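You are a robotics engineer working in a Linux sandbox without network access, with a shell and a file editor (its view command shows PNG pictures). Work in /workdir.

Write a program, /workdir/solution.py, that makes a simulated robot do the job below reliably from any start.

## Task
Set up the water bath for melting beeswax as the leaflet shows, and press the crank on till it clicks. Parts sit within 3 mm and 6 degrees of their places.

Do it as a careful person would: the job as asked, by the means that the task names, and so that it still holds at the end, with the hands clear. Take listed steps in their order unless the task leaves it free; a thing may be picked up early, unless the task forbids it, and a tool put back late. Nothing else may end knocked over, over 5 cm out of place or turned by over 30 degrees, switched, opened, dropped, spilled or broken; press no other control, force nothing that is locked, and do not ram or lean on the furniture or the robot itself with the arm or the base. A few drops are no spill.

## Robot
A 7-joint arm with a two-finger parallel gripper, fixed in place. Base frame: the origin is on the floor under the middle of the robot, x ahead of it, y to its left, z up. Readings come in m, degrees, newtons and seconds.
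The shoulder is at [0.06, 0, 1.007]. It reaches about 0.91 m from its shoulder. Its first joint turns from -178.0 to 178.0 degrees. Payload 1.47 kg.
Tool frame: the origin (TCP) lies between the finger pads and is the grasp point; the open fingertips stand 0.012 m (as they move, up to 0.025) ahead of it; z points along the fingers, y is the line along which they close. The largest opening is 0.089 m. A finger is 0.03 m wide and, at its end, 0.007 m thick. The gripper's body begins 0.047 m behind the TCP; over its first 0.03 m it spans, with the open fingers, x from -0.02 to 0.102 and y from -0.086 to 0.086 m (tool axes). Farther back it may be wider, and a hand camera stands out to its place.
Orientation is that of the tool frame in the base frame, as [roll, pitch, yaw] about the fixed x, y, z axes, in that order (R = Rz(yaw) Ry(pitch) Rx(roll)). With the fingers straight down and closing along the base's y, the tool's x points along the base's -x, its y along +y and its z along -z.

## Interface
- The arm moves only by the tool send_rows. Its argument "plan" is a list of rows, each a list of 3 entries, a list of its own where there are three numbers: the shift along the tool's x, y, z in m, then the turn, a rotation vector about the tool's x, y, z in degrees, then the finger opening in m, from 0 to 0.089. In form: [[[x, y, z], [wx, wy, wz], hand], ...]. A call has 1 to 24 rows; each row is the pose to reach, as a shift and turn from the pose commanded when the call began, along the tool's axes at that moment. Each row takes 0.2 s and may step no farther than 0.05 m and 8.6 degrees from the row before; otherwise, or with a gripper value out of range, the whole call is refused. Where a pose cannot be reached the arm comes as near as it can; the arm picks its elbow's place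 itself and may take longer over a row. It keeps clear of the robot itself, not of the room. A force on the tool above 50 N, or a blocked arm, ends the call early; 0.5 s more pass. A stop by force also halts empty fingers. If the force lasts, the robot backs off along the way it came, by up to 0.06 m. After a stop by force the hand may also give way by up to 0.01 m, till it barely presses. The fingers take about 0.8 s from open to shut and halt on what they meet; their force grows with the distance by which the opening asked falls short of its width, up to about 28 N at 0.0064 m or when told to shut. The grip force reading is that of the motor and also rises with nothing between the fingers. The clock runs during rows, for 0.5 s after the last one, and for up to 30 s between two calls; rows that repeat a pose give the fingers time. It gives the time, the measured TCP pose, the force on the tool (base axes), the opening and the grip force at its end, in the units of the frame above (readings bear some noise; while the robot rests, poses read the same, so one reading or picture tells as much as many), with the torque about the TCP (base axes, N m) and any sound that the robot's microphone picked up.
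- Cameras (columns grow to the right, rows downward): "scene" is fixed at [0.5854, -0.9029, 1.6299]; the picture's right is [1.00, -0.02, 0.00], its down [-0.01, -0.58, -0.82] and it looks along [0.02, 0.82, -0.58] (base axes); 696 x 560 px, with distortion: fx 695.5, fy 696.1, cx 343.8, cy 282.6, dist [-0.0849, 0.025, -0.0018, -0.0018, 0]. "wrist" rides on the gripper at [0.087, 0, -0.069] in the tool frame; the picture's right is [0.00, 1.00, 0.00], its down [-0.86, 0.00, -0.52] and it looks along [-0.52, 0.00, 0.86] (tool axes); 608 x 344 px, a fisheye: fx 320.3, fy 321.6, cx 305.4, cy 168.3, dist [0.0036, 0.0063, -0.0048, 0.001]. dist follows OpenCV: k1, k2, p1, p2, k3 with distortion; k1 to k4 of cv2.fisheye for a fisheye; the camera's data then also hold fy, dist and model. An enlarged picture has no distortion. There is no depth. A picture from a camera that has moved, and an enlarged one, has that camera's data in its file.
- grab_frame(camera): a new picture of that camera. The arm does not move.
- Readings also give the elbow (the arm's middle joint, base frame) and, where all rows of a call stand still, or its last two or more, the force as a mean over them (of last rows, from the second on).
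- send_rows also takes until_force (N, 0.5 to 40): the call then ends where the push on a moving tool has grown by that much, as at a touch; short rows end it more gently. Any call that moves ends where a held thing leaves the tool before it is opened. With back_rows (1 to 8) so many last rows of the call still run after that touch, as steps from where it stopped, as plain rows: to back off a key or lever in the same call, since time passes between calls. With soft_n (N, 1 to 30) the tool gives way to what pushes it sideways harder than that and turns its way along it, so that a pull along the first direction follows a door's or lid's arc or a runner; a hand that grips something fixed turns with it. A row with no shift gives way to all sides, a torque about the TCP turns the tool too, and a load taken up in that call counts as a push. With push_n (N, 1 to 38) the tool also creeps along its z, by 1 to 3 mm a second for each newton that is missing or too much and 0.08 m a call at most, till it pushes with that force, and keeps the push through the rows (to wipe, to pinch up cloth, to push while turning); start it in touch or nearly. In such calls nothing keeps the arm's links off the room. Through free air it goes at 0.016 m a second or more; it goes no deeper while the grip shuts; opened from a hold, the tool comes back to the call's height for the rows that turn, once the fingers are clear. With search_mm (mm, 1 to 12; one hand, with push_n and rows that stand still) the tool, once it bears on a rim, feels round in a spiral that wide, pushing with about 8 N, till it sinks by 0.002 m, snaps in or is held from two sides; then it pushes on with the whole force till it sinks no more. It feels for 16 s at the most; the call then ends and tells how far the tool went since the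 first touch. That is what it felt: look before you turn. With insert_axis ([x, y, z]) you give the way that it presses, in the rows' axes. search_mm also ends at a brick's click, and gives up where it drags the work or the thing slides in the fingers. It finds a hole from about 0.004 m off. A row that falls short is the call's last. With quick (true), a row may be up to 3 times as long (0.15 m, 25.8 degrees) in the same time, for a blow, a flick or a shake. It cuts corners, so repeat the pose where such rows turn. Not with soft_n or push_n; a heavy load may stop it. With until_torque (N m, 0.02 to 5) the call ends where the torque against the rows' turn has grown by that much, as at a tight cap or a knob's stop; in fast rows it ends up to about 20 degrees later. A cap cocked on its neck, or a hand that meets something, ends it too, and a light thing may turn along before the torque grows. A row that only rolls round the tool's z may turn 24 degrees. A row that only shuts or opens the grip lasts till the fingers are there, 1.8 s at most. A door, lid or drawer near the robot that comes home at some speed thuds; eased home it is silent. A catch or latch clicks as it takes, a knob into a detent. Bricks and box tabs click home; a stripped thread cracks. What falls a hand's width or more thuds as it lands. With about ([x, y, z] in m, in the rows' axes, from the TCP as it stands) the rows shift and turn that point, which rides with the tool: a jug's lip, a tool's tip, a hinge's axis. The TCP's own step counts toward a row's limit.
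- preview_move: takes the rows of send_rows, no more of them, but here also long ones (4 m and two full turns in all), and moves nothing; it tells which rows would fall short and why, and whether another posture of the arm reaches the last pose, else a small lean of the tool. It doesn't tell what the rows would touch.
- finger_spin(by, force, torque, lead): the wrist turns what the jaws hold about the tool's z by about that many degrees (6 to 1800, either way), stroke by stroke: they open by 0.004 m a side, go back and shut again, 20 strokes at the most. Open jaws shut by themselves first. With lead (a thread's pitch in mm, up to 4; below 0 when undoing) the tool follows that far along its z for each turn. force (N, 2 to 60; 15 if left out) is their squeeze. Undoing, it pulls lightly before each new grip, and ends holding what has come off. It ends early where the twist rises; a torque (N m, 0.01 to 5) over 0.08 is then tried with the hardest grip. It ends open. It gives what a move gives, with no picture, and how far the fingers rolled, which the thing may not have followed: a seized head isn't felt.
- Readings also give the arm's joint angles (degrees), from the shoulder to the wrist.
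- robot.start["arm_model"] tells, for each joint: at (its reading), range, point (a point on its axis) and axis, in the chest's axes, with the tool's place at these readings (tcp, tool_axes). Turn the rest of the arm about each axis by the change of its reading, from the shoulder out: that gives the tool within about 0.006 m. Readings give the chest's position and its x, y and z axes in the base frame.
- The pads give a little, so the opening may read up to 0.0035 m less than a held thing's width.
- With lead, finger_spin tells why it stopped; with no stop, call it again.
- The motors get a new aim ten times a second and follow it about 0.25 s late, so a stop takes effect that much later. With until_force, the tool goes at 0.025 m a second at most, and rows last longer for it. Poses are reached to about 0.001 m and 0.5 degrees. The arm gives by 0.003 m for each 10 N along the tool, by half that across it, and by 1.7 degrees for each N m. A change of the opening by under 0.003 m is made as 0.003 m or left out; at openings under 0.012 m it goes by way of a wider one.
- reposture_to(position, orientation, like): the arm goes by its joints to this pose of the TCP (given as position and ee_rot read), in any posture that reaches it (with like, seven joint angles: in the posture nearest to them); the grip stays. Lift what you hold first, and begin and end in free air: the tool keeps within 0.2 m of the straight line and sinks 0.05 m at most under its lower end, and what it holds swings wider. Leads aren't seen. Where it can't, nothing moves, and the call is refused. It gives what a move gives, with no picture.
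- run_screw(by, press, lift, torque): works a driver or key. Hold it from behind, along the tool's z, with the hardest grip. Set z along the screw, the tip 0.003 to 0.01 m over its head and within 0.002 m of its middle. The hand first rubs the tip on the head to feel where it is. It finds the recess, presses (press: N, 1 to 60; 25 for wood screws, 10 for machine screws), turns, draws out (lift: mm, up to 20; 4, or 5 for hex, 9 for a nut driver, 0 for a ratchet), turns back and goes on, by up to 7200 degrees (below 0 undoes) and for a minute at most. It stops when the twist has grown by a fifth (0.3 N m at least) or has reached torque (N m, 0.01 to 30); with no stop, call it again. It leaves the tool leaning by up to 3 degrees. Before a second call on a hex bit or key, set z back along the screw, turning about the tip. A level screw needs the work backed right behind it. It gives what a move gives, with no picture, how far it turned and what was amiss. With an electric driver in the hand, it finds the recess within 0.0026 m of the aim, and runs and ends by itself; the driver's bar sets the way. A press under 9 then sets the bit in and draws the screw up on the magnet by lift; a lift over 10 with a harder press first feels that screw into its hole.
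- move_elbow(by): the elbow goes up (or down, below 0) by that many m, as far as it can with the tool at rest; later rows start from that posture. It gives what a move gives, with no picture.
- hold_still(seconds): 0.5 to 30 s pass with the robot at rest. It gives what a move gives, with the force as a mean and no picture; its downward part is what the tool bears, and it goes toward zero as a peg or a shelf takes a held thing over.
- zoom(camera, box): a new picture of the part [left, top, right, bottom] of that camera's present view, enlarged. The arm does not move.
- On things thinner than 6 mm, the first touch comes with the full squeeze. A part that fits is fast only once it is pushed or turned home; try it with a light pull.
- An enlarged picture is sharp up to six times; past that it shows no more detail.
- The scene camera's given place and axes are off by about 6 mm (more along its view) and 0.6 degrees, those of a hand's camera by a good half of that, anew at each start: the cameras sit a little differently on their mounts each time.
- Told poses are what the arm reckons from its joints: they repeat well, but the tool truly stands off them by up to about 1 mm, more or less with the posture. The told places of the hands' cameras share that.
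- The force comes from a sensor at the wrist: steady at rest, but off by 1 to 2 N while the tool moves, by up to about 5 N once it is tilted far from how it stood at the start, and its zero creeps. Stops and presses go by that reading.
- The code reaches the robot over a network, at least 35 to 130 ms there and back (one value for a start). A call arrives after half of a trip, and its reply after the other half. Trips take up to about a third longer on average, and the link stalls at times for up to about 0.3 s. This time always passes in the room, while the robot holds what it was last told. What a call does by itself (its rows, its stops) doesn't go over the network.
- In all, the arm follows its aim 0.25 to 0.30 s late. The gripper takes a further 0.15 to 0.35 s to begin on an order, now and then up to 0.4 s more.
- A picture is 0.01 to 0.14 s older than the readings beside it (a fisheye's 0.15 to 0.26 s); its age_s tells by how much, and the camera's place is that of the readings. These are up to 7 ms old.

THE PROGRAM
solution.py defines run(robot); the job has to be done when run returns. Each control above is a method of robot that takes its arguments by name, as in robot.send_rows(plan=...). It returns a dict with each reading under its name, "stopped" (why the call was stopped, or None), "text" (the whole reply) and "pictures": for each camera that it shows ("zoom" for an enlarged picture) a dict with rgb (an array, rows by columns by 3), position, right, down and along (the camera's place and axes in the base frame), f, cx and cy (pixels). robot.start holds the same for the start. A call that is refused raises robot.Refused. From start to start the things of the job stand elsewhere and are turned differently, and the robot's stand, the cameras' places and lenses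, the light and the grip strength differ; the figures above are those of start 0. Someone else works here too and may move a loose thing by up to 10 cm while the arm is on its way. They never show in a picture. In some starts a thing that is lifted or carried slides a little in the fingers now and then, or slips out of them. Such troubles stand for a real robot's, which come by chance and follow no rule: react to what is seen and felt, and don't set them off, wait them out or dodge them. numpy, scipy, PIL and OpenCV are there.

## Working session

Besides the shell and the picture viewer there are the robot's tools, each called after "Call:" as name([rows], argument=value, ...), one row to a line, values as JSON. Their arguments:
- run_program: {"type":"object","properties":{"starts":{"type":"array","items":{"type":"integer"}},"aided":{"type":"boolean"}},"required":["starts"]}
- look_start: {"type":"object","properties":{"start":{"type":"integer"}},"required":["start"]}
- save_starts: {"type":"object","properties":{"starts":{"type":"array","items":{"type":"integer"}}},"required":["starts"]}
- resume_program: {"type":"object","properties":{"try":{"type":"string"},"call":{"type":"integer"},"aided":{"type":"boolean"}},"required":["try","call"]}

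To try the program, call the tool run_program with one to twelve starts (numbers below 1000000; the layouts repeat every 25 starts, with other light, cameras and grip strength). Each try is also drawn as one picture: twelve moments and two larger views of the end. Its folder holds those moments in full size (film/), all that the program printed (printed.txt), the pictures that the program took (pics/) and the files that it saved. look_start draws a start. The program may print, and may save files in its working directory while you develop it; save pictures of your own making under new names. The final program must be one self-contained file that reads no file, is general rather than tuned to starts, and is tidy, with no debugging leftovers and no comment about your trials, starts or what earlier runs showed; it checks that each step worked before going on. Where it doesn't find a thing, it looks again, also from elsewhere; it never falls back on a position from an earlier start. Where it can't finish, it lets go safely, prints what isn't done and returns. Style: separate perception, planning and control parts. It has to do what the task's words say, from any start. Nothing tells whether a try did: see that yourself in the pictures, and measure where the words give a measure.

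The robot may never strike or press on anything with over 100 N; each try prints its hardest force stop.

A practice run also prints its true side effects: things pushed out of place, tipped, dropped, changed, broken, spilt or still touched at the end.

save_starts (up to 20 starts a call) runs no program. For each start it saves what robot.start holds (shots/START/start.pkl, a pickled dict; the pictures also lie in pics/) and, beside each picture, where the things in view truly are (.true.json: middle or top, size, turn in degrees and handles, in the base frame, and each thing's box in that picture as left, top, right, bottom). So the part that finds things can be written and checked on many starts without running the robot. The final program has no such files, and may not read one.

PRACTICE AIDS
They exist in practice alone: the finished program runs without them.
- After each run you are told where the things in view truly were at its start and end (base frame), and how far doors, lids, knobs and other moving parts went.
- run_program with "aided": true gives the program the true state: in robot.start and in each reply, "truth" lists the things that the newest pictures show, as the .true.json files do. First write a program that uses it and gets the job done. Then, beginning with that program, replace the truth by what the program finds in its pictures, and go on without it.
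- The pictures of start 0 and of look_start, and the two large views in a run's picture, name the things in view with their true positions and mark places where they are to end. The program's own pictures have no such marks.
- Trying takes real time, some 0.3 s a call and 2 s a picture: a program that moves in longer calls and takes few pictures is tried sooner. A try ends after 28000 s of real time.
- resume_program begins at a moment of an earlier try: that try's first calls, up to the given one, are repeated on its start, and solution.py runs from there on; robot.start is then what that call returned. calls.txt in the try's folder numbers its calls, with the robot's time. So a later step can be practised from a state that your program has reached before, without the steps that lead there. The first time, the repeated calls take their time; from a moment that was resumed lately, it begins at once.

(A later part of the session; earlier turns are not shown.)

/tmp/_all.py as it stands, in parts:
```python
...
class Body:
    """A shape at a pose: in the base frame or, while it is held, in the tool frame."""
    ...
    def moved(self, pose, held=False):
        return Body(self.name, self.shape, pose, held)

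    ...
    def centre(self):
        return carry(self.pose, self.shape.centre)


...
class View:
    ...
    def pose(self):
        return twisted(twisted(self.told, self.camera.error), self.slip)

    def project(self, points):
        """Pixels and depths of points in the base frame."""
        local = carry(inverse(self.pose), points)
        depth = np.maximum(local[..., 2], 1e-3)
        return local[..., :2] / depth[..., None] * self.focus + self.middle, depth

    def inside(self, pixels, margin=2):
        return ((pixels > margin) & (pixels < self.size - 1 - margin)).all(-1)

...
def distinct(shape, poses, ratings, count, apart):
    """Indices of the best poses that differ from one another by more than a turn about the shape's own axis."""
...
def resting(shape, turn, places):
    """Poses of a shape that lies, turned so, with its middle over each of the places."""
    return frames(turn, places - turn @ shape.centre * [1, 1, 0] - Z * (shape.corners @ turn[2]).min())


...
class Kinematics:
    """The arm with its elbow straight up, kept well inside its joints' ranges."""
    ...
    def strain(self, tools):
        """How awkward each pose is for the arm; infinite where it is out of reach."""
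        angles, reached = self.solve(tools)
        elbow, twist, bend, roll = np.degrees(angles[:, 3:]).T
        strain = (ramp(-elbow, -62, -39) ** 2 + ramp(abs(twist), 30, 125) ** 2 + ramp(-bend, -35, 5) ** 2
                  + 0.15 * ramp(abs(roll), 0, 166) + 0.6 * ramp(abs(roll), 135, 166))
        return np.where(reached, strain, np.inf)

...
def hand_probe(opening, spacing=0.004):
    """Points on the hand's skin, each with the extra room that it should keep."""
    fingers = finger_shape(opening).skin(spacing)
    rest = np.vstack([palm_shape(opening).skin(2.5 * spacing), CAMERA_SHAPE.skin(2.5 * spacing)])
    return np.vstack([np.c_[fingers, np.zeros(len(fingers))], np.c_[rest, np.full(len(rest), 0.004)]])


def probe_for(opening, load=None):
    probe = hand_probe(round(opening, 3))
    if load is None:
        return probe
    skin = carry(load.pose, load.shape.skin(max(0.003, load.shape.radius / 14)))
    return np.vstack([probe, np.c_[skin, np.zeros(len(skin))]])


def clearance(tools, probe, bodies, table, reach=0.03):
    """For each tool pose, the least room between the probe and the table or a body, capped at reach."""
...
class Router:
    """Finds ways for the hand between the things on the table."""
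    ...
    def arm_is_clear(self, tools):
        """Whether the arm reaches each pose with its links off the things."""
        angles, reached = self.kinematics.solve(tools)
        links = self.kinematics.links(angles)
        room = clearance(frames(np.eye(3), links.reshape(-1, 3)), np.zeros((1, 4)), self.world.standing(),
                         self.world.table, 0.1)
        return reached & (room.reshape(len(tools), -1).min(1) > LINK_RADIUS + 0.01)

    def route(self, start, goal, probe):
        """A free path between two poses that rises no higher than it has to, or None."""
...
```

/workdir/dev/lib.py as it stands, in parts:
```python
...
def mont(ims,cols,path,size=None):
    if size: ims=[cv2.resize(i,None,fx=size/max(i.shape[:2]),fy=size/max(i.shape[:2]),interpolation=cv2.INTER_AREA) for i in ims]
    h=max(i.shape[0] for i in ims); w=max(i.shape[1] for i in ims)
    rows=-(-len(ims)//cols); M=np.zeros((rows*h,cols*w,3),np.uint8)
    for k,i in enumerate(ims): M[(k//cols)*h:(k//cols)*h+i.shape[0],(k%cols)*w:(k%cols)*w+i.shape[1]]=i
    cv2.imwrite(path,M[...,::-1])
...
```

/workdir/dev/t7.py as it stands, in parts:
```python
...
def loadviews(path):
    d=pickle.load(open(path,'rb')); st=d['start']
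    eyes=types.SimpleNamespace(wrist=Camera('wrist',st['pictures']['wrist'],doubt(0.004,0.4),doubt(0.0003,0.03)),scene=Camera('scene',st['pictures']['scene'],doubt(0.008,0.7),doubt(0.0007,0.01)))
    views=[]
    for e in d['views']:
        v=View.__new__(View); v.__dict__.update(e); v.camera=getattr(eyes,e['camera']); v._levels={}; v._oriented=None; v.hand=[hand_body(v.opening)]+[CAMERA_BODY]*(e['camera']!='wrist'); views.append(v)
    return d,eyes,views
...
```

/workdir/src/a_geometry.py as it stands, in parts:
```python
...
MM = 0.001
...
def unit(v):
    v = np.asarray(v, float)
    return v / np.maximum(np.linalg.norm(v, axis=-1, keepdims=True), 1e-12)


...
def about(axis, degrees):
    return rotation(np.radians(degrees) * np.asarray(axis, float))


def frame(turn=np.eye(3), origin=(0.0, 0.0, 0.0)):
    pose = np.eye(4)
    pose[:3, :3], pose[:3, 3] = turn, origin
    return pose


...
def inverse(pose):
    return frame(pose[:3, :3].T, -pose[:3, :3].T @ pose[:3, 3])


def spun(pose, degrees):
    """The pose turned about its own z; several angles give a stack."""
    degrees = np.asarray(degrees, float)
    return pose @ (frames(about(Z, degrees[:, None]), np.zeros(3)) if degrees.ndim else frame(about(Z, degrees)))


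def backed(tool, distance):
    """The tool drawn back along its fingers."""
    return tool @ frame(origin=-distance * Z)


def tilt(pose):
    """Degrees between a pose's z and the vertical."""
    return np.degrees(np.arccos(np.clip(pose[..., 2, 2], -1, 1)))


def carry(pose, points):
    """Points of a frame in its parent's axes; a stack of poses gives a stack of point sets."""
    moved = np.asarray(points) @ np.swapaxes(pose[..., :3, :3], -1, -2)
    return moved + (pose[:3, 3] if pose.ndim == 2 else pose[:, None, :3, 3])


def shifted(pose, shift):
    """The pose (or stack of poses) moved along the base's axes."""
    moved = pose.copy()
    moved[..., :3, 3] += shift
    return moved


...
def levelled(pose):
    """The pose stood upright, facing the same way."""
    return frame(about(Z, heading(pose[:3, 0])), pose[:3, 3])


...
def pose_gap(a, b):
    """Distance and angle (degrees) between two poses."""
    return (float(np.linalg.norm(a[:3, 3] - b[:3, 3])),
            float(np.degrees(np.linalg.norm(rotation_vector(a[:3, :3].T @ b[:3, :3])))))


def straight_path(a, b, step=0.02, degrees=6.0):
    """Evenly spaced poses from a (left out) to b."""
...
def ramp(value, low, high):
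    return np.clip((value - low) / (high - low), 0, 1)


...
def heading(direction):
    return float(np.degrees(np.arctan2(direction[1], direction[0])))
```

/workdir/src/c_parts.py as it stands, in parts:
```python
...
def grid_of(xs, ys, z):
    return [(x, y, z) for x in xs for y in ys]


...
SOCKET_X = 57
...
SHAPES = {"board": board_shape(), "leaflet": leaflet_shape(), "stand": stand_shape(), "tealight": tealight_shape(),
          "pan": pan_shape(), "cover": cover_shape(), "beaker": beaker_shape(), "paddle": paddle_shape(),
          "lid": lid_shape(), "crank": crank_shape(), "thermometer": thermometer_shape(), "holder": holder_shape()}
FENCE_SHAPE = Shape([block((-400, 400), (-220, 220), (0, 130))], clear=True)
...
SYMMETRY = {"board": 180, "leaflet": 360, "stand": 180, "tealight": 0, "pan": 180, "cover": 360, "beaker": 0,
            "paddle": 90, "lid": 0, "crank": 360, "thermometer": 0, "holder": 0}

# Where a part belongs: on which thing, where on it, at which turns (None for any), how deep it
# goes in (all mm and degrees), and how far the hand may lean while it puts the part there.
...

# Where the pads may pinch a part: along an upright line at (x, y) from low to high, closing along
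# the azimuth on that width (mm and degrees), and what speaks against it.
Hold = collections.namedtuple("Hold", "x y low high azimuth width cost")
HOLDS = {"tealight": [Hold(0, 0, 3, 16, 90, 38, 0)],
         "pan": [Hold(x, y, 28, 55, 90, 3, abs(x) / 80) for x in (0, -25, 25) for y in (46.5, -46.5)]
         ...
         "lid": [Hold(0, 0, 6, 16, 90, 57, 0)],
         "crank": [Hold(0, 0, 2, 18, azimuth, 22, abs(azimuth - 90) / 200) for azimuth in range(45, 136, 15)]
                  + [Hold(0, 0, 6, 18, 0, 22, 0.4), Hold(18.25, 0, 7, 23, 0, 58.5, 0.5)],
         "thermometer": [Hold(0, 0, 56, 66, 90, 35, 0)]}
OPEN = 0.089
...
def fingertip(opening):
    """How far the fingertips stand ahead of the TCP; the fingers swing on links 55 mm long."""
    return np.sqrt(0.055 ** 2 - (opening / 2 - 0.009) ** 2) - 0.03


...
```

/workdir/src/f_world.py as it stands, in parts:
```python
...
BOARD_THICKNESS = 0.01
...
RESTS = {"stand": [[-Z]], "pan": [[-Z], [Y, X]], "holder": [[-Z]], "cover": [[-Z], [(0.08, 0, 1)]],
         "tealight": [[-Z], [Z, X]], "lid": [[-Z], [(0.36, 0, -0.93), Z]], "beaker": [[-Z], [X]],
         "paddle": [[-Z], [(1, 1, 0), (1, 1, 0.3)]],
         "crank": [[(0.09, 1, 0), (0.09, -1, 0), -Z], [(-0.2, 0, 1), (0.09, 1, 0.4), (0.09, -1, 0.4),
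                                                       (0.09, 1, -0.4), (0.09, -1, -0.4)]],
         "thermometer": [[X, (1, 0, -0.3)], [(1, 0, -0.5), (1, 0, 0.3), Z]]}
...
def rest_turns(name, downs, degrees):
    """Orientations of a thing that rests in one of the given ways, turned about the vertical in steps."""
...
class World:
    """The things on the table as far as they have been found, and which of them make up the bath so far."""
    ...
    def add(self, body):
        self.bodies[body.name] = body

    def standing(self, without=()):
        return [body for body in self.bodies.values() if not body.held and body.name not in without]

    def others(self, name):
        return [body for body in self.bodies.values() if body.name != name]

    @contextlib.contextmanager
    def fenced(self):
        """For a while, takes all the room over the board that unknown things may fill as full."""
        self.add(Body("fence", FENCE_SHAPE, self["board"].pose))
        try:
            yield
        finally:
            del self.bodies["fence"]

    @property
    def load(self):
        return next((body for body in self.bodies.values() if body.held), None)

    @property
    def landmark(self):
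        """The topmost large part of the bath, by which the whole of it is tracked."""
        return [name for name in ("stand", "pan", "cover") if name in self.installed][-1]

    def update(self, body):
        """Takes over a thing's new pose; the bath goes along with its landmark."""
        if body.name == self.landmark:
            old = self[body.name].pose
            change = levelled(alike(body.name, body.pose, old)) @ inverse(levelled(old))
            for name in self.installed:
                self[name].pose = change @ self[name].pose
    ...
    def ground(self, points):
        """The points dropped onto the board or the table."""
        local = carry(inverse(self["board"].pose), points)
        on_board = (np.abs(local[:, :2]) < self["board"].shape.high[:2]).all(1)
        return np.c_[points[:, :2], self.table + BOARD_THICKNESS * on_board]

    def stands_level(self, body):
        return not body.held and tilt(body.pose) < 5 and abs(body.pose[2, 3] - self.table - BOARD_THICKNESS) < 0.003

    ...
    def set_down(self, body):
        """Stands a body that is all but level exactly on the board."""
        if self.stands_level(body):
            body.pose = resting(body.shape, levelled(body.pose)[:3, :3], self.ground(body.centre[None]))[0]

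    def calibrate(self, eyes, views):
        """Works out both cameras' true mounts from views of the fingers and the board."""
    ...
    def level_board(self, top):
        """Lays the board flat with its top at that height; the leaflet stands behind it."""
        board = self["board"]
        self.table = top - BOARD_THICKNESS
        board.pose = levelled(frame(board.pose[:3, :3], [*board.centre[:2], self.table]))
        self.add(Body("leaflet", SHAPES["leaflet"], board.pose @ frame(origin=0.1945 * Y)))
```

```bash
cd /workdir && cut -c1-260 runs/010_start3/log.txt | head -70; grep -v '^  #' runs/010_start6/log.txt | head
```

```text
  #2 repo t6 n0  [471.0, 86.3, 1099.9] F [0.2, 0.0, -0.1] w 88.8 q [12, -11, 0, 106, 0, 84, 0] 
  #3 send t9 n12  [637.0, -75.9, 983.4] F [0.1, -0.1, 0.3] w 88.8 q [-2, 4, -1, 120, -42, 31, 80] joints allow a turn about the tool's z of: [90.0, -250.0]
  #9 send t14 n13  [764.8, -90.6, 981.9] F [-0.4, 0.0, -0.5] w 88.8 q [-38, 36, 33, 80, 14, 45, -50] joints allow a turn about the tool's z of: [240.0, -150.0]
  #12 send t18 n10  [578.0, 109.9, 990.4] F [0.0, 0.0, -0.2] w 88.8 q [-44, -6, 50, 126, 39, 39, -93] joints allow a turn about the tool's z of: [280.0, -80.0]
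  #17 send t22 n12  [535.1, -10.2, 1002.3] F [0.2, 0.1, -0.1] w 88.8 q [-64, -12, 52, 122, 29, 59, -32] joints allow a turn about the tool's z of: [230.0, -140.0]
  #20 send t28 n12  [334.1, 254.2, 998.5] F [0.3, 0.1, 0.2] w 88.8 q [-5, -36, 53, 135, 3, 63, 70] joints allow a turn about the tool's z of: [0.0, -270.0]
  #24 send t32 n11  [469.7, 242.1, 989.9] F [-0.1, -0.2, -0.2] w 88.8 q [26, -16, 1, 140, 29, 30, -22] joints allow a turn about the tool's z of: [210.0, -220.0]
[10] plan tealight lean 0/0 w38 grip [0.0, -0.0, 32.6] 3.1s
  #31 send t69 n8  [480.4, 128.6, 833.0] F [0.2, -0.2, 0.4] w 50.1 q [13, 6, 3, 133, 0, 40, 11] joints allow a turn about the tool's z of: [160.0, -190.0]
[11] track tealight True d[0.3, -0.6, 0.4] r[-0.1, -0.0, -0.0] agree [0.89, 0.8] vs truth [-0.5, 0.3, 0.6] tilt 0.1/0 0.2s
  #35 send t72 n2  [481.7, 128.2, 817.9] F [-0.1, 0.2, 0.2] w 50.1 q [13, 8, 3, 133, -1, 37, 12] joints allow a turn about the tool's z of: [170.0, -190.0]
  #36 send t74 n9 {'until_force': 3.5} [481.6, 128.6, 783.1] F [0.1, 0.1, 0.2] w 50.1 q [13, 13, 3, 134, -1, 32, 12] joints allow a turn about the tool's z of: [210.0, -230.0]
  #37 send t76 n2  [481.7, 128.7, 783.5] F [0.0, 0.2, 0.4] w 36.9 q [13, 13, 3, 134, -1, 32, 12] mean force: [0.0, 0.15, 0.28]|joints allow a turn about the tool's z of: [210.0, -230.0]
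  #38 send t77 n5  [480.8, 128.6, 807.7] F [-0.3, 0.1, -0.1] w 36.9 q [13, 9, 3, 134, 0, 35, 11] joints allow a turn about the tool's z of: [170.0, -190.0]
[12] track tealight(held) True d[-0.2, -0.4, -0.3] r[0.3, -0.5, 0.0] agree [0.81, 0.52] vs truth [-0.5, 0.7, 0.8] tilt 0.4/0 0.1s
  #42 send t82 n10  [662.4, 61.4, 820.4] F [-0.1, 0.0, 0.3] w 36.9 q [5, 34, 0, 93, 0, 50, -4] joints allow a turn about the tool's z of: [210.0, -200.0]
[13] track tealight(held) True d[-0.3, 0.0, 3.8] r[-0.3, -0.4, -0.0] agree [0.83, 0.7] vs truth [0.1, 0.4, 1.0] tilt 0.3/1 0.1s
[14] track stand True d[0.1, -0.3, 0.3] r[0.1, 0.0, -0.1] agree [0.77, 0.84] vs truth [-0.6, 0.1, 0.0] tilt 0.1/0 0.4s
[15] match tealight d[-0.1, -0.1, 0.1] r[0.2, -0.0, 0.0] [0.83, 0.7] stand d[-0.0, 0.0, -0.1] r[0.1, 0.0, -0.0] [0.76, 0.85] slip [[-0.1, 0.0, -0.0], [-0.1, 0.1, -0.5]]
  #46 send t86 n6 {'until_force': 3.5} [662.5, 63.0, 801.5] F [-0.1, 0.1, 0.0] w 36.9 q [5, 36, 0, 94, 0, 48, -4] joints allow a turn about the tool's z of: [210.0, -200.0]
  #47 send t87 n6 {'until_force': 3.5} [662.9, 61.5, 796.0] F [0.0, 0.1, 0.0] w 36.9 q [5, 37, 0, 94, 0, 48, -4] joints allow a turn about the tool's z of: [210.0, -200.0]
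  #48 send t88 n2 {'until_force': 3.5} [662.9, 62.2, 796.2] F [-0.1, 0.2, 0.1] w 36.9 q [4, 37, 1, 94, 0, 48, -5] joints allow a turn about the tool's z of: [210.0, -200.0]
  #49 send t90 n10 {'until_force': 3.5} [663.1, 61.9, 794.2] F [-0.1, 0.0, 0.5] w 36.9 q [4, 37, 1, 94, 0, 47, -5] joints allow a turn about the tool's z of: [210.0, -200.0]|stopped in row 6: the force on the tool changed by as much as was asked; the commanded
  #50 send t92 n2  [663.1, 62.0, 794.2] F [-0.1, 0.3, 0.3] w 45.9 q [4, 37, 1, 94, 0, 47, -5] mean force: [-0.04, 0.12, 0.26]|joints allow a turn about the tool's z of: [210.0, -200.0]
  #51 send t94 n8  [661.9, 62.1, 844.1] F [-0.1, 0.1, -0.2] w 45.9 q [4, 32, 1, 92, 0, 53, -5] joints allow a turn about the tool's z of: [210.0, -200.0]
[16] track tealight True d[0.3, 0.3, -0.4] r[-0.5, -0.7, -0.0] agree [0.87, 0.8] vs truth [-0.0, 0.4, 0.4] tilt 0.6/0 0.2s
== tealight done at call 54; misfit [1.1, 0.6]
[18] plan pan lean 0/0 w3 grip [0.0, 46.5, 59.0] 1.3s
  #58 send t100 n11  [522.4, 303.0, 858.6] F [-0.2, 0.0, 0.4] w 14.7 q [22, 23, 12, 105, -6, 52, -2] joints allow a turn about the tool's z of: [190.0, -200.0]
[19] track pan False d[0.0, 0.0, 0.0] r[0.0, 0.0, 0.0] agree [0.08, 0.15] vs truth [38.1, -62.4, -0.2] tilt 0.0/0 0.3s
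!! Trouble it isn't where it was
Traceback (most recent call last):
  File "solution.py", line 1994, in run
    try: _run(_Spy(robot))
         ~~~~^^^^^^^^^^^^^
  File "solution.py", line 1923, in run
    job.install(name)
    ~~~~~~~~~~~^^^^^^
  File "solution.py", line 1952, in g
    r=f(s,*a,**k)
  File "solution.py", line 1851, in install
    self.take(name, plan)
    ~~~~~~~~~^^^^^^^^^^^^
  File "solution.py", line 1859, in take
    raise Trouble("it isn't where it was")
<run_path>.Trouble: it isn't where it was

real 167 cpu 44 calls 61
[10] plan tealight lean 0/0 w38 grip [0.0, -0.0, 32.6] 2.5s
[11] track tealight False d[0.0, 0.0, 0.0] r[0.0, 0.0, 0.0] agree [0.05, 0.07] vs truth [-47.1, 65.0, -0.7] tilt 0.0/0 0.2s
!! Trouble it isn't where it was
Traceback (most recent call last):
  File "solution.py", line 1994, in run
    try: _run(_Spy(robot))
         ~~~~^^^^^^^^^^^^^
  File "solution.py", line 1923, in run
    job.install(name)
    ~~~~~~~~~~~^^^^^^
```

```bash
cd /workdir && grep '#49' runs/010_start3/log.txt; grep -v "^  #" runs/010_start3/log.txt | head -3; cat runs/010_start3/calls.txt | sed -n 40,55p
```

```text
  #49 send t90 n10 {'until_force': 3.5} [663.1, 61.9, 794.2] F [-0.1, 0.0, 0.5] w 36.9 q [4, 37, 1, 94, 0, 47, -5] joints allow a turn about the tool's z of: [210.0, -200.0]|stopped in row 6: the force on the tool changed by as much as was asked; the commanded pose now lies on the row's line, as far along as the tool got
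[10] plan tealight lean 0/0 w38 grip [0.0, -0.0, 32.6] 3.1s
[11] track tealight True d[0.3, -0.6, 0.4] r[-0.1, -0.0, -0.0] agree [0.89, 0.8] vs truth [-0.5, 0.3, 0.6] tilt 0.1/0 0.2s
[12] track tealight(held) True d[-0.2, -0.4, -0.3] r[0.3, -0.5, 0.0] agree [0.81, 0.52] vs truth [-0.5, 0.7, 0.8] tilt 0.4/0 0.1s
40 78.8 s zoom
41 78.8 s zoom
42 81.7 s send_rows
43 82.8 s hold_still
44 82.9 s zoom
45 83.0 s zoom
46 85.5 s send_rows
47 87.3 s send_rows
48 88.3 s send_rows
49 90.2 s send_rows
50 91.6 s send_rows
51 93.8 s send_rows
52 95.0 s hold_still
53 95.0 s zoom
54 95.1 s zoom
55 95.4 s zoom
```

View /workdir/runs/010_start3/film.png

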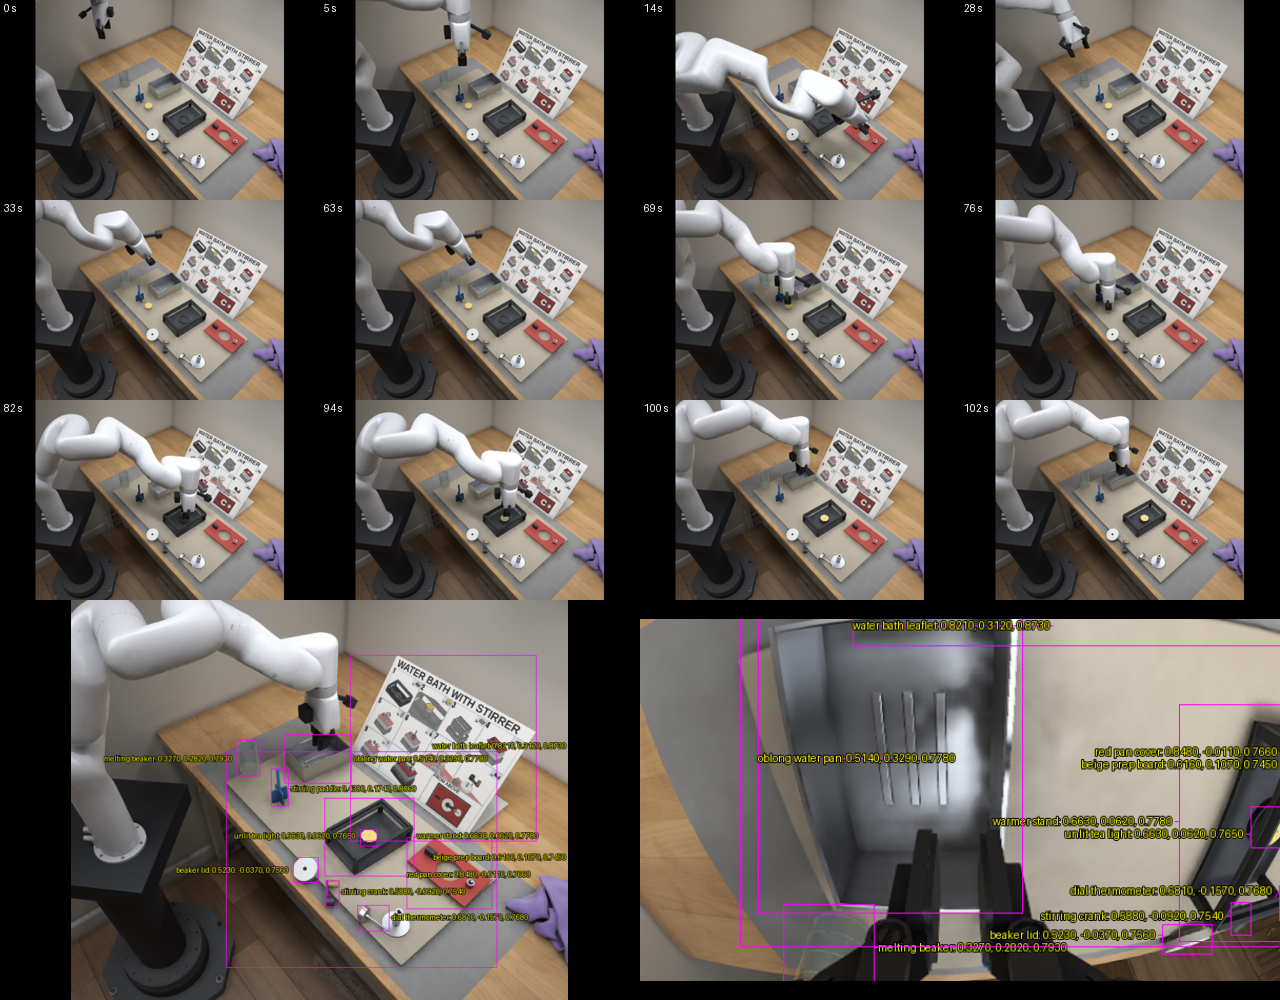

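```bash
cd /workdir && cat > dev/t11.py <<'E'
import sys
ARGS=sys.argv[1:]
__name__='m'
exec(open('/workdir/dev/t7.py').read())
ims=[]
for s,n in [(1,'crank'),(3,'crank'),(8,'crank'),(2,'crank'),(12,'crank'),(1,'thermometer'),(7,'thermometer'),(11,'thermometer'),(5,'thermometer'),(3,'lid')]:
    path=sorted(glob.glob(f'/workdir/runs/00[89]_start{s}/data.pkl'))[-1]
    d,eyes,views=loadviews(path); P=pickle.load(open(f'/tmp/world{s}.pkl','rb'))
    b=Body(n,SHAPES[n],P[n]); low=carry(b.pose,b.shape.corners)[:,2].min()
    loc=carry(inverse(P['board']),b.centre)
    print(s,n,b.centre.round(4),'down',(-b.pose[2,:3]).round(2),'low',round(low,4),'on board',loc.round(3))
    c=[]
    for v in views[1:]:
        p,dep=v.project(b.centre[None])
        if v.inside(p,40)[0]: c.append((v.camera.name,v,p[0],dep[0]))
    for cam in('wrist','scene'):
        cc=[x for x in c if x[0]==cam]
        if not cc: ims.append(np.zeros((200,200,3),np.uint8)); continue
        _,v,p,dep=cc[0]; h=int(0.055*v.focus/dep)
        ims.append(cv2.resize(cv2.getRectSubPix((255*(v.rgb/255.)**0.7).astype(np.uint8),(2*h,2*h),tuple(map(float,p))),(200,200),interpolation=cv2.INTER_CUBIC))
mont(ims,5*1+1,'/workdir/pics/a.png')
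E
python3 dev/t11.py
```

```text
1 crank [ 0.6443 -0.0126  0.7536] down [-0.17 -0.98  0.02] low 0.7395 on board [ 0.103 -0.164  0.013]
3 crank [ 0.5877 -0.0909  0.7538] down [-0.18 -0.98  0.03] low 0.7396 on board [ 0.12  -0.16   0.013]
8 crank [ 0.3876 -0.4697  0.7536] down [ 0.09 -0.92 -0.38] low 0.7396 on board [ 0.059 -0.173  0.013]
2 crank [ 0.4349 -0.4011  0.7545] down [ 0.09 -0.9  -0.42] low 0.7401 on board [-0.008 -0.177  0.014]
12 crank [0.6411 0.012  0.7601] down [ 0.2  -0.95 -0.24] low 0.7457 on board [ 0.134 -0.15   0.02 ]
1 thermometer [ 0.8579 -0.1295  0.7558] down [ 0.81 -0.39 -0.43] low 0.741 on board [ 0.337 -0.096  0.015]
7 thermometer [ 0.3398 -0.5794  0.7722] down [ 0.94 -0.34 -0.01] low 0.7549 on board [ 0.269 -0.122  0.032]
11 thermometer [0.7226 0.3121 0.7573] down [ 0.99  0.13 -0.02] low 0.7403 on board [ 0.313 -0.149  0.016]
5 thermometer [ 0.4788 -0.5982  0.761 ] down [ 0.94  0.18 -0.29] low 0.7507 on board [0.289 0.017 0.019]
3 lid [ 0.523  -0.0366  0.7553] down [-0.28 -0.27 -0.92] low 0.7397 on board [ 0.036 -0.167  0.015]
```

View /workdir/pics/a.png

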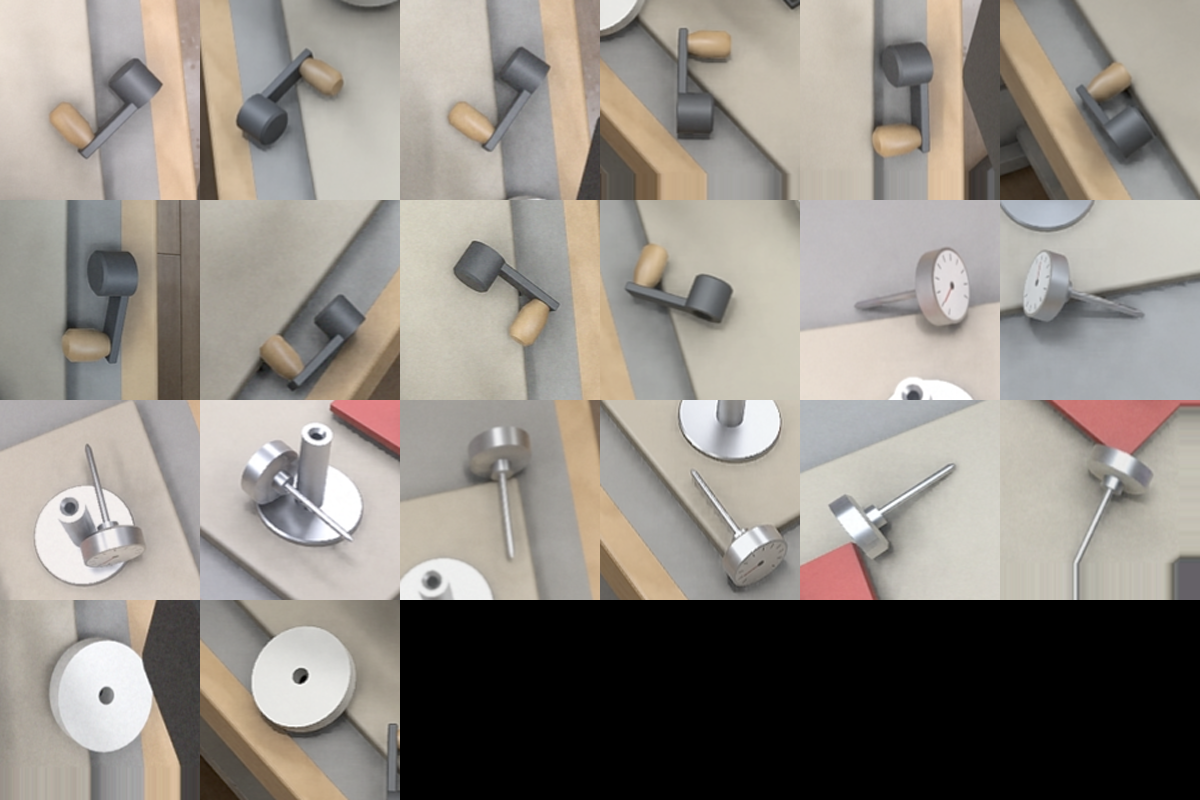

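```bash
cd /workdir && python3 - <<'E'
def sub(path,old,new,count=1):
    s=open('/workdir/'+path).read(); assert old in s,(path,old); open('/workdir/'+path,'w').write(s.replace(old,new,count))
s=open('src/c_parts.py').read()
a=s.index('# Where a part belongs'); b=s.index('# Where the pads may')
s=s[:a]+'''# Where a part belongs: on which thing, where on it, at which turns (None for any) and how deep
# it goes in (all mm and degrees).
Seat = collections.namedtuple("Seat", "parent x z turns depth")
SEATS = {"tealight": Seat("stand", 0, 6, None, 5),
         "pan": Seat("stand", 0, 45, (0, 180), 10),
         "cover": Seat("pan", 0, 49, (0, 180), 6),
         "beaker": Seat("cover", 0, -43, None, 54),
         "paddle": Seat("beaker", 0, 4, (0, 90, 180, 270), 81),
         "lid": Seat("beaker", 0, 79, None, 37),
         "crank": Seat("paddle", 0, 97, (0, 90, 180, 270), 15),
         "thermometer": Seat("cover", SOCKET_X, -24.5, None, 47.5)}

'''+s[b:]
s=s.replace('''HOLDS = {"tealight"''','''HUB_HOLDS = [Hold(0, 0, 2, 18, azimuth, 22, abs(azimuth - 90) / 200) for azimuth in range(45, 136, 15)]
HOLDS = {"tealight"''')
s=s.replace('''         "crank": [Hold(0, 0, 2, 18, azimuth, 22, abs(azimuth - 90) / 200) for azimuth in range(45, 136, 15)]
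                  + [Hold(0, 0, 6, 18, 0, 22, 0.4), Hold(18.25, 0, 7, 23, 0, 58.5, 0.5)],''','''         "crank": HUB_HOLDS + [Hold(18.25, 0, 9, 23, azimuth, 58.5, 0.8) for azimuth in (0, -6, 6)]
                  + [Hold(0, 0, 6, 18, azimuth, 22, 0.8) for azimuth in (0, -15, 15)],''')
open('src/c_parts.py','w').write(s)
sub('src/f_world.py','''        """Stands a body that is all but level exactly on the board."""
        if self.stands_level(body):
            body.pose = resting(body.shape, levelled(body.pose)[:3, :3], self.ground(body.centre[None]))[0]
''','''        """Stands a body that is all but level exactly on the board."""
        if self.stands_level(body):
            top = [[*body.centre[:2], self.table + BOARD_THICKNESS]]
            body.pose = resting(body.shape, levelled(body.pose)[:3, :3], np.array(top))[0]
''')
E
cat > src/h_grasp.py <<'E'
# ======================================================================
# Planning: how to take a part and how to put it down
# ======================================================================

APPROACH = 0.05     # the hand comes in and leaves along its fingers by this much
LIFT = 0.025        # a part is lifted, and waits over its place, this far clear
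LEAST_ROOM = 0.0012
MOST_LEAN = 78.0

# pose: the part as it lies; grip: the tool in the part's frame; rise: how far it is lifted; goal: where it goes.
Transfer = collections.namedtuple("Transfer", "pose grip width rise goal cost")

# Poses that a part may go to, what speaks against each, and how deep it goes in there.
Target = collections.namedtuple("Target", "goals costs depth")


def opening_round(width):
    return min(OPEN, width + 0.012)


def opening_to_release(width):
    return min(OPEN, max(width + 0.008, 0.014))


@functools.lru_cache(maxsize=None)
def grips_of(hold, flips):
    """Tool poses in the part's frame that pinch it at the hold, and what speaks against each."""
    contact = np.linspace((hold.x, hold.y, hold.low), (hold.x, hold.y, hold.high), 21) * MM
    tip, grips, costs = fingertip(hold.width * MM), [], []
    for flip, lean in itertools.product(flips, np.arange(-150, 151, 7.5)):
        turn = about(Z, hold.azimuth + 90 + flip) @ about(Y, 180 + lean)
        for depth, side in itertools.product((1, 2.5, 4, 5.5, 7, 10, 14), (-10, -5, 0, 5, 10) if abs(lean) > 20 else (0,)):
            grip = frame(turn, contact[10] - turn @ (side * MM, 0, tip - depth * MM))
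            across, _, along = carry(inverse(grip), contact).T
            bite = np.minimum(0.015 - np.abs(across), np.minimum(tip - along, along - tip + 0.038))
            length = (bite > 0.001).mean() * (hold.high - hold.low)
            if length > 6 and bite.max() > 0.003:
                grips.append(grip)
                costs.append(hold.cost + 1.5 * (1 - min(length, 18) / 18) + 1.5 * ramp(-bite.max(), -0.007, -0.003)
                             + 20 * abs(across[bite > 0.001].mean()))
    return np.array(grips), np.array(costs)


def lean_of(tools):
    return 180 - tilt(tools)


def lean_cost(tools):
    return np.where(lean_of(tools) < MOST_LEAN, 0.7 * (lean_of(tools) / 45) ** 2, np.inf)


class Planner:
    """Chooses grips that work both where a part lies and where it is to go."""

    def __init__(self, kinematics, world):
        self.kinematics, self.world, self.router = kinematics, world, Router(kinematics, world)

    def outward(self, points):
        return unit((points - self.kinematics.shoulder) * [1, 1, 0])

    def seat_target(self, name):
        """A part's place in the bath. The thermometer needs its socket within reach and the crank out of its way."""
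        goals = self.world.goals(name)
        costs = np.zeros(len(goals))
        if name == "cover":
            costs = 6 * ramp(goals[:, :3, 0] @ self.outward(goals[0, :3, 3]), -0.1, 0.6)
        if name == "crank":
            costs = np.array([{0: 1.5, 180: 0.5}.get(turn, 0.0) for turn in SEATS[name].turns])
        return Target(goals, costs, SEATS[name].depth * MM)

    def parking_target(self, name, down):
        """Free poses on the board, turned every way, for a part that rests with the given direction down."""
        shape, board = SHAPES[name], self.world["board"]
        spots = carry(board.pose, np.array(grid_of(range(-280, 281, 28), range(-120, 121, 24), 10)) * MM)
        obstacles, skin = self.world.standing([name, "board"]), shape.skin(max(0.004, shape.radius / 8))
        reach = np.linalg.norm((spots - self.kinematics.shoulder)[:, :2], axis=1)
        goals, costs = [], []
        for yaw in range(0, 360, 30):
            poses = resting(shape, about(Z, yaw) @ rest_turns(name, [down], 360)[0], spots)
            rim = (board.shape.high[:2] - np.abs(carry(inverse(board.pose) @ poses, skin)[..., :2])).min((1, 2))
            room = clearance(poses, np.c_[skin, np.zeros(len(skin))], obstacles, -np.inf, 0.09)
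            cost = np.where(np.minimum(rim, room) > 0.012,
                            3 * np.abs(reach - 0.57) + 15 * (0.09 - room) + ramp(-rim, -0.05, -0.01), np.inf)
            best = distinct(shape, poses, 1 / (1 + cost), 2, 0.08)
            goals.extend(poses[best])
            costs.extend(cost[best])
        return Target(np.reshape(goals, (-1, 4, 4)), np.array(costs), 0.0)

    def stopover(self, body, target, limit=np.inf):
        """A transfer to a place on the board from which the part can go on to the target, or None."""
        best = None
        for down in RESTS[body.name][0]:
            parking = self.parking_target(body.name, down)
            if self.transfer(body, parking, limit=limit) is None:
                continue
            for goal, cost in zip(parking.goals, parking.costs):
                with self.world.supposing(body.moved(goal)) as parked:
                    onward = self.transfer(parked, target, limit=limit - cost - 1)
                first = onward and self.transfer(body, Target(goal[None], cost + onward.cost, 0.0), limit=limit)
                if first:
                    best, limit = first, first.cost - 0.3
        return best

    def transfer(self, body, target, holds=None, limit=np.inf):
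        """The best way, costing less than the limit, to move the body to the target; or None."""
        name, is_round, best = body.name, not SYMMETRY[body.name], None
        poses = spun(body.pose, heading(body.pose[2, :2]) + np.arange(0, 360, 15)) if is_round else body.pose[None]
        rise = self._rise(body)
        for hold in (holds or HOLDS[name]) if len(target.goals) else ():
            (grips, costs), width = grips_of(hold, (0,) if is_round else (0, 180)), hold.width * MM
            least = (costs + lean_cost(poses @ grips[:, None]).min(1)
                     + (lean_cost(target.goals @ grips[:, None]) + target.costs).min(1))
            order = np.argsort(least)
            for batch in np.array_split(order, len(order) * max(len(poses), 8) // 600 + 1):
                batch = batch[least[batch] < limit]
                picks = costs[batch, None] + self._costs(poses @ grips[batch, None], rise,
                                                         [(opening_round(width), ()), (width, [name])])
                useful = picks.min(1, initial=np.inf) < limit
                batch, picks = batch[useful], picks[useful]
                places = target.costs + self._place_costs(name, target.goals @ grips[batch, None], width, target.depth)
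                for _ in range(12 * bool(len(batch))):
                    index = (picks.min(1) + places.min(1)).argmin()
                    pick, place = picks[index].argmin(), places[index].argmin()
                    plan = Transfer(poses[pick], grips[batch[index]], width, rise, target.goals[place],
                                    picks[index, pick] + places[index, place])
                    if plan.cost >= limit:
                        break
                    if not self.can_take(name, plan):
                        picks[index, pick] = np.inf
                    elif not self._can_leave(name, plan.goal @ plan.grip, width, target.depth):
                        places[index, place] = np.inf
                    else:
                        best, limit = plan, plan.cost - 0.05
        return best

    def best_goal(self, load, width, target):
        """The best of the target's goals for a part that is in the hand already, or None."""
        tools = target.goals @ inverse(load.pose)
        costs = target.costs + self._place_costs(load.name, tools, width, target.depth)
        for index in np.argsort(costs)[:np.isfinite(costs).sum()]:
            if self._can_leave(load.name, tools[index], width, target.depth):
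                return target.goals[index]
        return None

    def _rise(self, body):
        """How far a part has to be lifted to come clear of what it sits in."""
        heights = np.arange(LIFT, 0.13, 0.01)
        bath = [self.world[name] for name in self.world.installed if name != body.name]
        skin = body.shape.skin(max(0.003, body.shape.radius / 14))
        room = clearance(shifted(np.tile(body.pose, (len(heights), 1, 1)), heights[:, None] * Z),
                         np.c_[skin, np.zeros(len(skin))], bath, -np.inf)
        return heights[np.argmax(room >= min(0.012, room.max()))]

    def _place_costs(self, name, tools, width, depth):
        return self._costs(tools, depth + LIFT, [(opening_to_release(width), [name]), (width, [name])])

    def _costs(self, tools, rise, hands):
        """What speaks against each of an array of tool poses: lean, strain and lack of room for the given hands."""
        flat = tools.reshape(-1, 4, 4)
        costs, room = lean_cost(flat), np.full(len(flat), np.inf)
        for height in (rise, 0.0):
            live = np.flatnonzero(np.isfinite(costs))
            if len(live):
                costs[live] += 0.6 * self.kinematics.strain(shifted(flat[live], height * Z))
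        for opening, without in hands:
            live = np.flatnonzero(np.isfinite(costs) & (room > LEAST_ROOM))
            for batch in np.array_split(live, len(live) // 500 + 1) if len(live) else ():
                probe = hand_probe(round(opening, 3), 0.009)
                room[batch] = np.minimum(room[batch], self.router.room(flat[batch], probe, without))
        costs += np.where(room > LEAST_ROOM, 2.0 * ramp(-room, -0.005, -LEAST_ROOM) ** 2, np.inf)
        return costs.reshape(tools.shape[:-2])

    def _is_free(self, start, end, opening, without):
        path = np.concatenate([[start], straight_path(start, end, 0.01)])
        return (self.router.room(path, probe_for(opening), without).min() > LEAST_ROOM - 0.0003
                and self.router.arm_is_clear(path[[0, -1]]).all())

    def can_take(self, name, plan):
        tool = plan.pose @ plan.grip
        return (self._is_free(backed(tool, APPROACH), tool, opening_round(plan.width), ())
                and self._is_free(tool, shifted(tool, plan.rise * Z), plan.width, [name]))

    def _can_leave(self, name, tool, width, depth):
        """Whether the hand can lower a part to that pose, let go of it and draw back."""
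        return (self._is_free(shifted(tool, (depth + LIFT) * Z), tool, width, [name])
                and self._is_free(tool, backed(tool, APPROACH), opening_to_release(width), [name]))
E
python3 - <<'E'
def sub(path,old,new,count=1):
    s=open('/workdir/'+path).read(); assert old in s,(path,old); open('/workdir/'+path,'w').write(s.replace(old,new,count))
s=open('/workdir/src/f_world.py').read()
a=s.index('    @contextlib.contextmanager'); b=s.index('    @property\n    def load')
s=s[:a]+'''    @contextlib.contextmanager
    def supposing(self, body):
        """For a while, takes the body as being there."""
        before = self.bodies.get(body.name)
        self.add(body)
        try:
            yield body
        finally:
            del self.bodies[body.name]
            if before is not None:
                self.add(before)

    def fenced(self):
        """For a while, takes as full all the room over the board that things not yet found may fill."""
        return self.supposing(Body("fence", FENCE_SHAPE, self["board"].pose))

'''+s[b:]
open('/workdir/src/f_world.py','w').write(s)
E
cat > dev/t9.py <<'E'
import sys
ARGS=sys.argv[1:]
exec(open('/workdir/dev/lib.py').read())
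def world_of(s):
    w=World()
    for n,p in pickle.load(open(f'/tmp/world{s}.pkl','rb')).items(): w.add(Body(n,SHAPES[n],p))
    w.level_board(0.75)
    for b in w.standing(): w.set_down(b)
    return w,Kinematics(pickle.load(open(f'/workdir/shots/{s}/start.pkl','rb')))
def desc(p): return f"{lean_of(p.pose@p.grip):.0f}/{lean_of(p.goal@p.grip):.0f},w{p.width*1000:.0f},c{p.cost:.1f}"
for s in map(int,ARGS):
    w,kin=world_of(s); P=Planner(kin,w); out=[]
    for n,seat in SEATS.items():
        if n not in w.bodies: continue
        t0=time.time(); b=w[n]; tag=''; T=P.seat_target(n)
        if n=='thermometer' and pose_gap(w['crank'].pose,w.seat('crank'))[1]<45: w['crank'].pose=spun(w['crank'].pose,90)
        plan=P.transfer(b,T)
        if plan is None or plan.cost>6:
            p2=P.stopover(b,T,plan.cost+1.5 if plan else np.inf)
            if p2 is None and plan is None: out.append(f'{n[:5]}:FAIL,{time.time()-t0:.0f}s'); b.pose=w.goals(n)[0]; w.installed.append(n); continue
            if p2: tag=f'[{plan and desc(plan)}]park({desc(p2)})'; b.pose=p2.goal; plan=P.transfer(b,T)
        t1=time.time()
        w.add(b.moved(inverse(plan.grip),True))
        r=P.router.route(shifted(plan.pose@plan.grip,plan.rise*Z),shifted(plan.goal@plan.grip,(seat.depth*MM+LIFT)*Z),probe_for(plan.width,w[n]))
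        w.add(b.moved(plan.goal)); w.installed.append(n)
        if n in('cover','crank','thermometer') or plan.cost>3 or r is None or t1-t0>4: out.append(f"{n[:5]}:{tag}{desc(plan)}{'' if r is not None else ' NOROUTE'},{t1-t0:.0f}s")
    print(s,' '.join(out),flush=True)
E
mkdir -p /workdir/dev/cache && cp /tmp/world*.pkl dev/cache/; (OMP_NUM_THREADS=1 timeout 550 python3 dev/t9.py 0 1 2 3 4 5 6 > /tmp/o1 2>&1 &  OMP_NUM_THREADS=1 timeout 550 python3 dev/t9.py 7 8 9 10 11 12 > /tmp/o2 2>&1; wait); cat /tmp/o1 /tmp/o2
```

```text
0 cover:15/15,w26,c4.5,2s crank:15/75,w58,c4.2,2s therm:21/75,w35,c3.6,1s
1 cover:45/45,w18,c5.6,1s crank:26/68,w58,c5.6,1s therm:34/30,w35,c1.6,0s
2 cover:45/45,w26,c3.1,1s crank:27/38,w58,c3.1,2s
3 cover:37/37,w18,c3.9,1s crank:[None]park(14/9,w58,c7.8)53/38,w58,c4.6,74s therm:23/68,w35,c2.9,2s
4 cover:15/15,w26,c0.9,0s crank:31/60,w58,c4.4,1s therm:FAIL,4s
5 cover:0/0,w26,c0.5,0s crank:15/75,w58,c5.6,2s therm:19/60,w35,c2.5,1s
6 cover:45/45,w18,c5.8,1s crank:22/22,w22,c1.3,1s therm:[None]park(21/15,w35,c4.5)38/52,w35,c2.4,46s
7 cover:30/30,w13,c1.7,1s crank:53/38,w58,c4.8,3s therm:37/52,w35,c3.2,1s
8 cover:22/22,w13,c3.8,1s crank:30/38,w58,c3.6,2s therm:23/68,w35,c2.9,1s
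9 cover:38/38,w26,c1.9,0s crank:23/68,w58,c5.4,1s therm:37/52,w35,c2.4,1s
10 cover:30/30,w18,c3.1,1s crank:15/75,w58,c5.4,1s therm:47/45,w35,c2.7,1s
11 cover:[15/15,w13,c7.1]park(15/15,w13,c2.8)0/0,w26,c0.6,5s crank:30/60,w58,c5.0,2s therm:[None]park(17/24,w35,c3.4)28/45,w35,c1.9,31s
12 cover:[15/15,w26,c6.9]park(15/15,w26,c3.4)15/15,w13,c1.0,7s crank:31/45,w58,c2.9,2s therm:[None]park(26/22,w35,c4.3)45/45,w35,c2.5,55s
```

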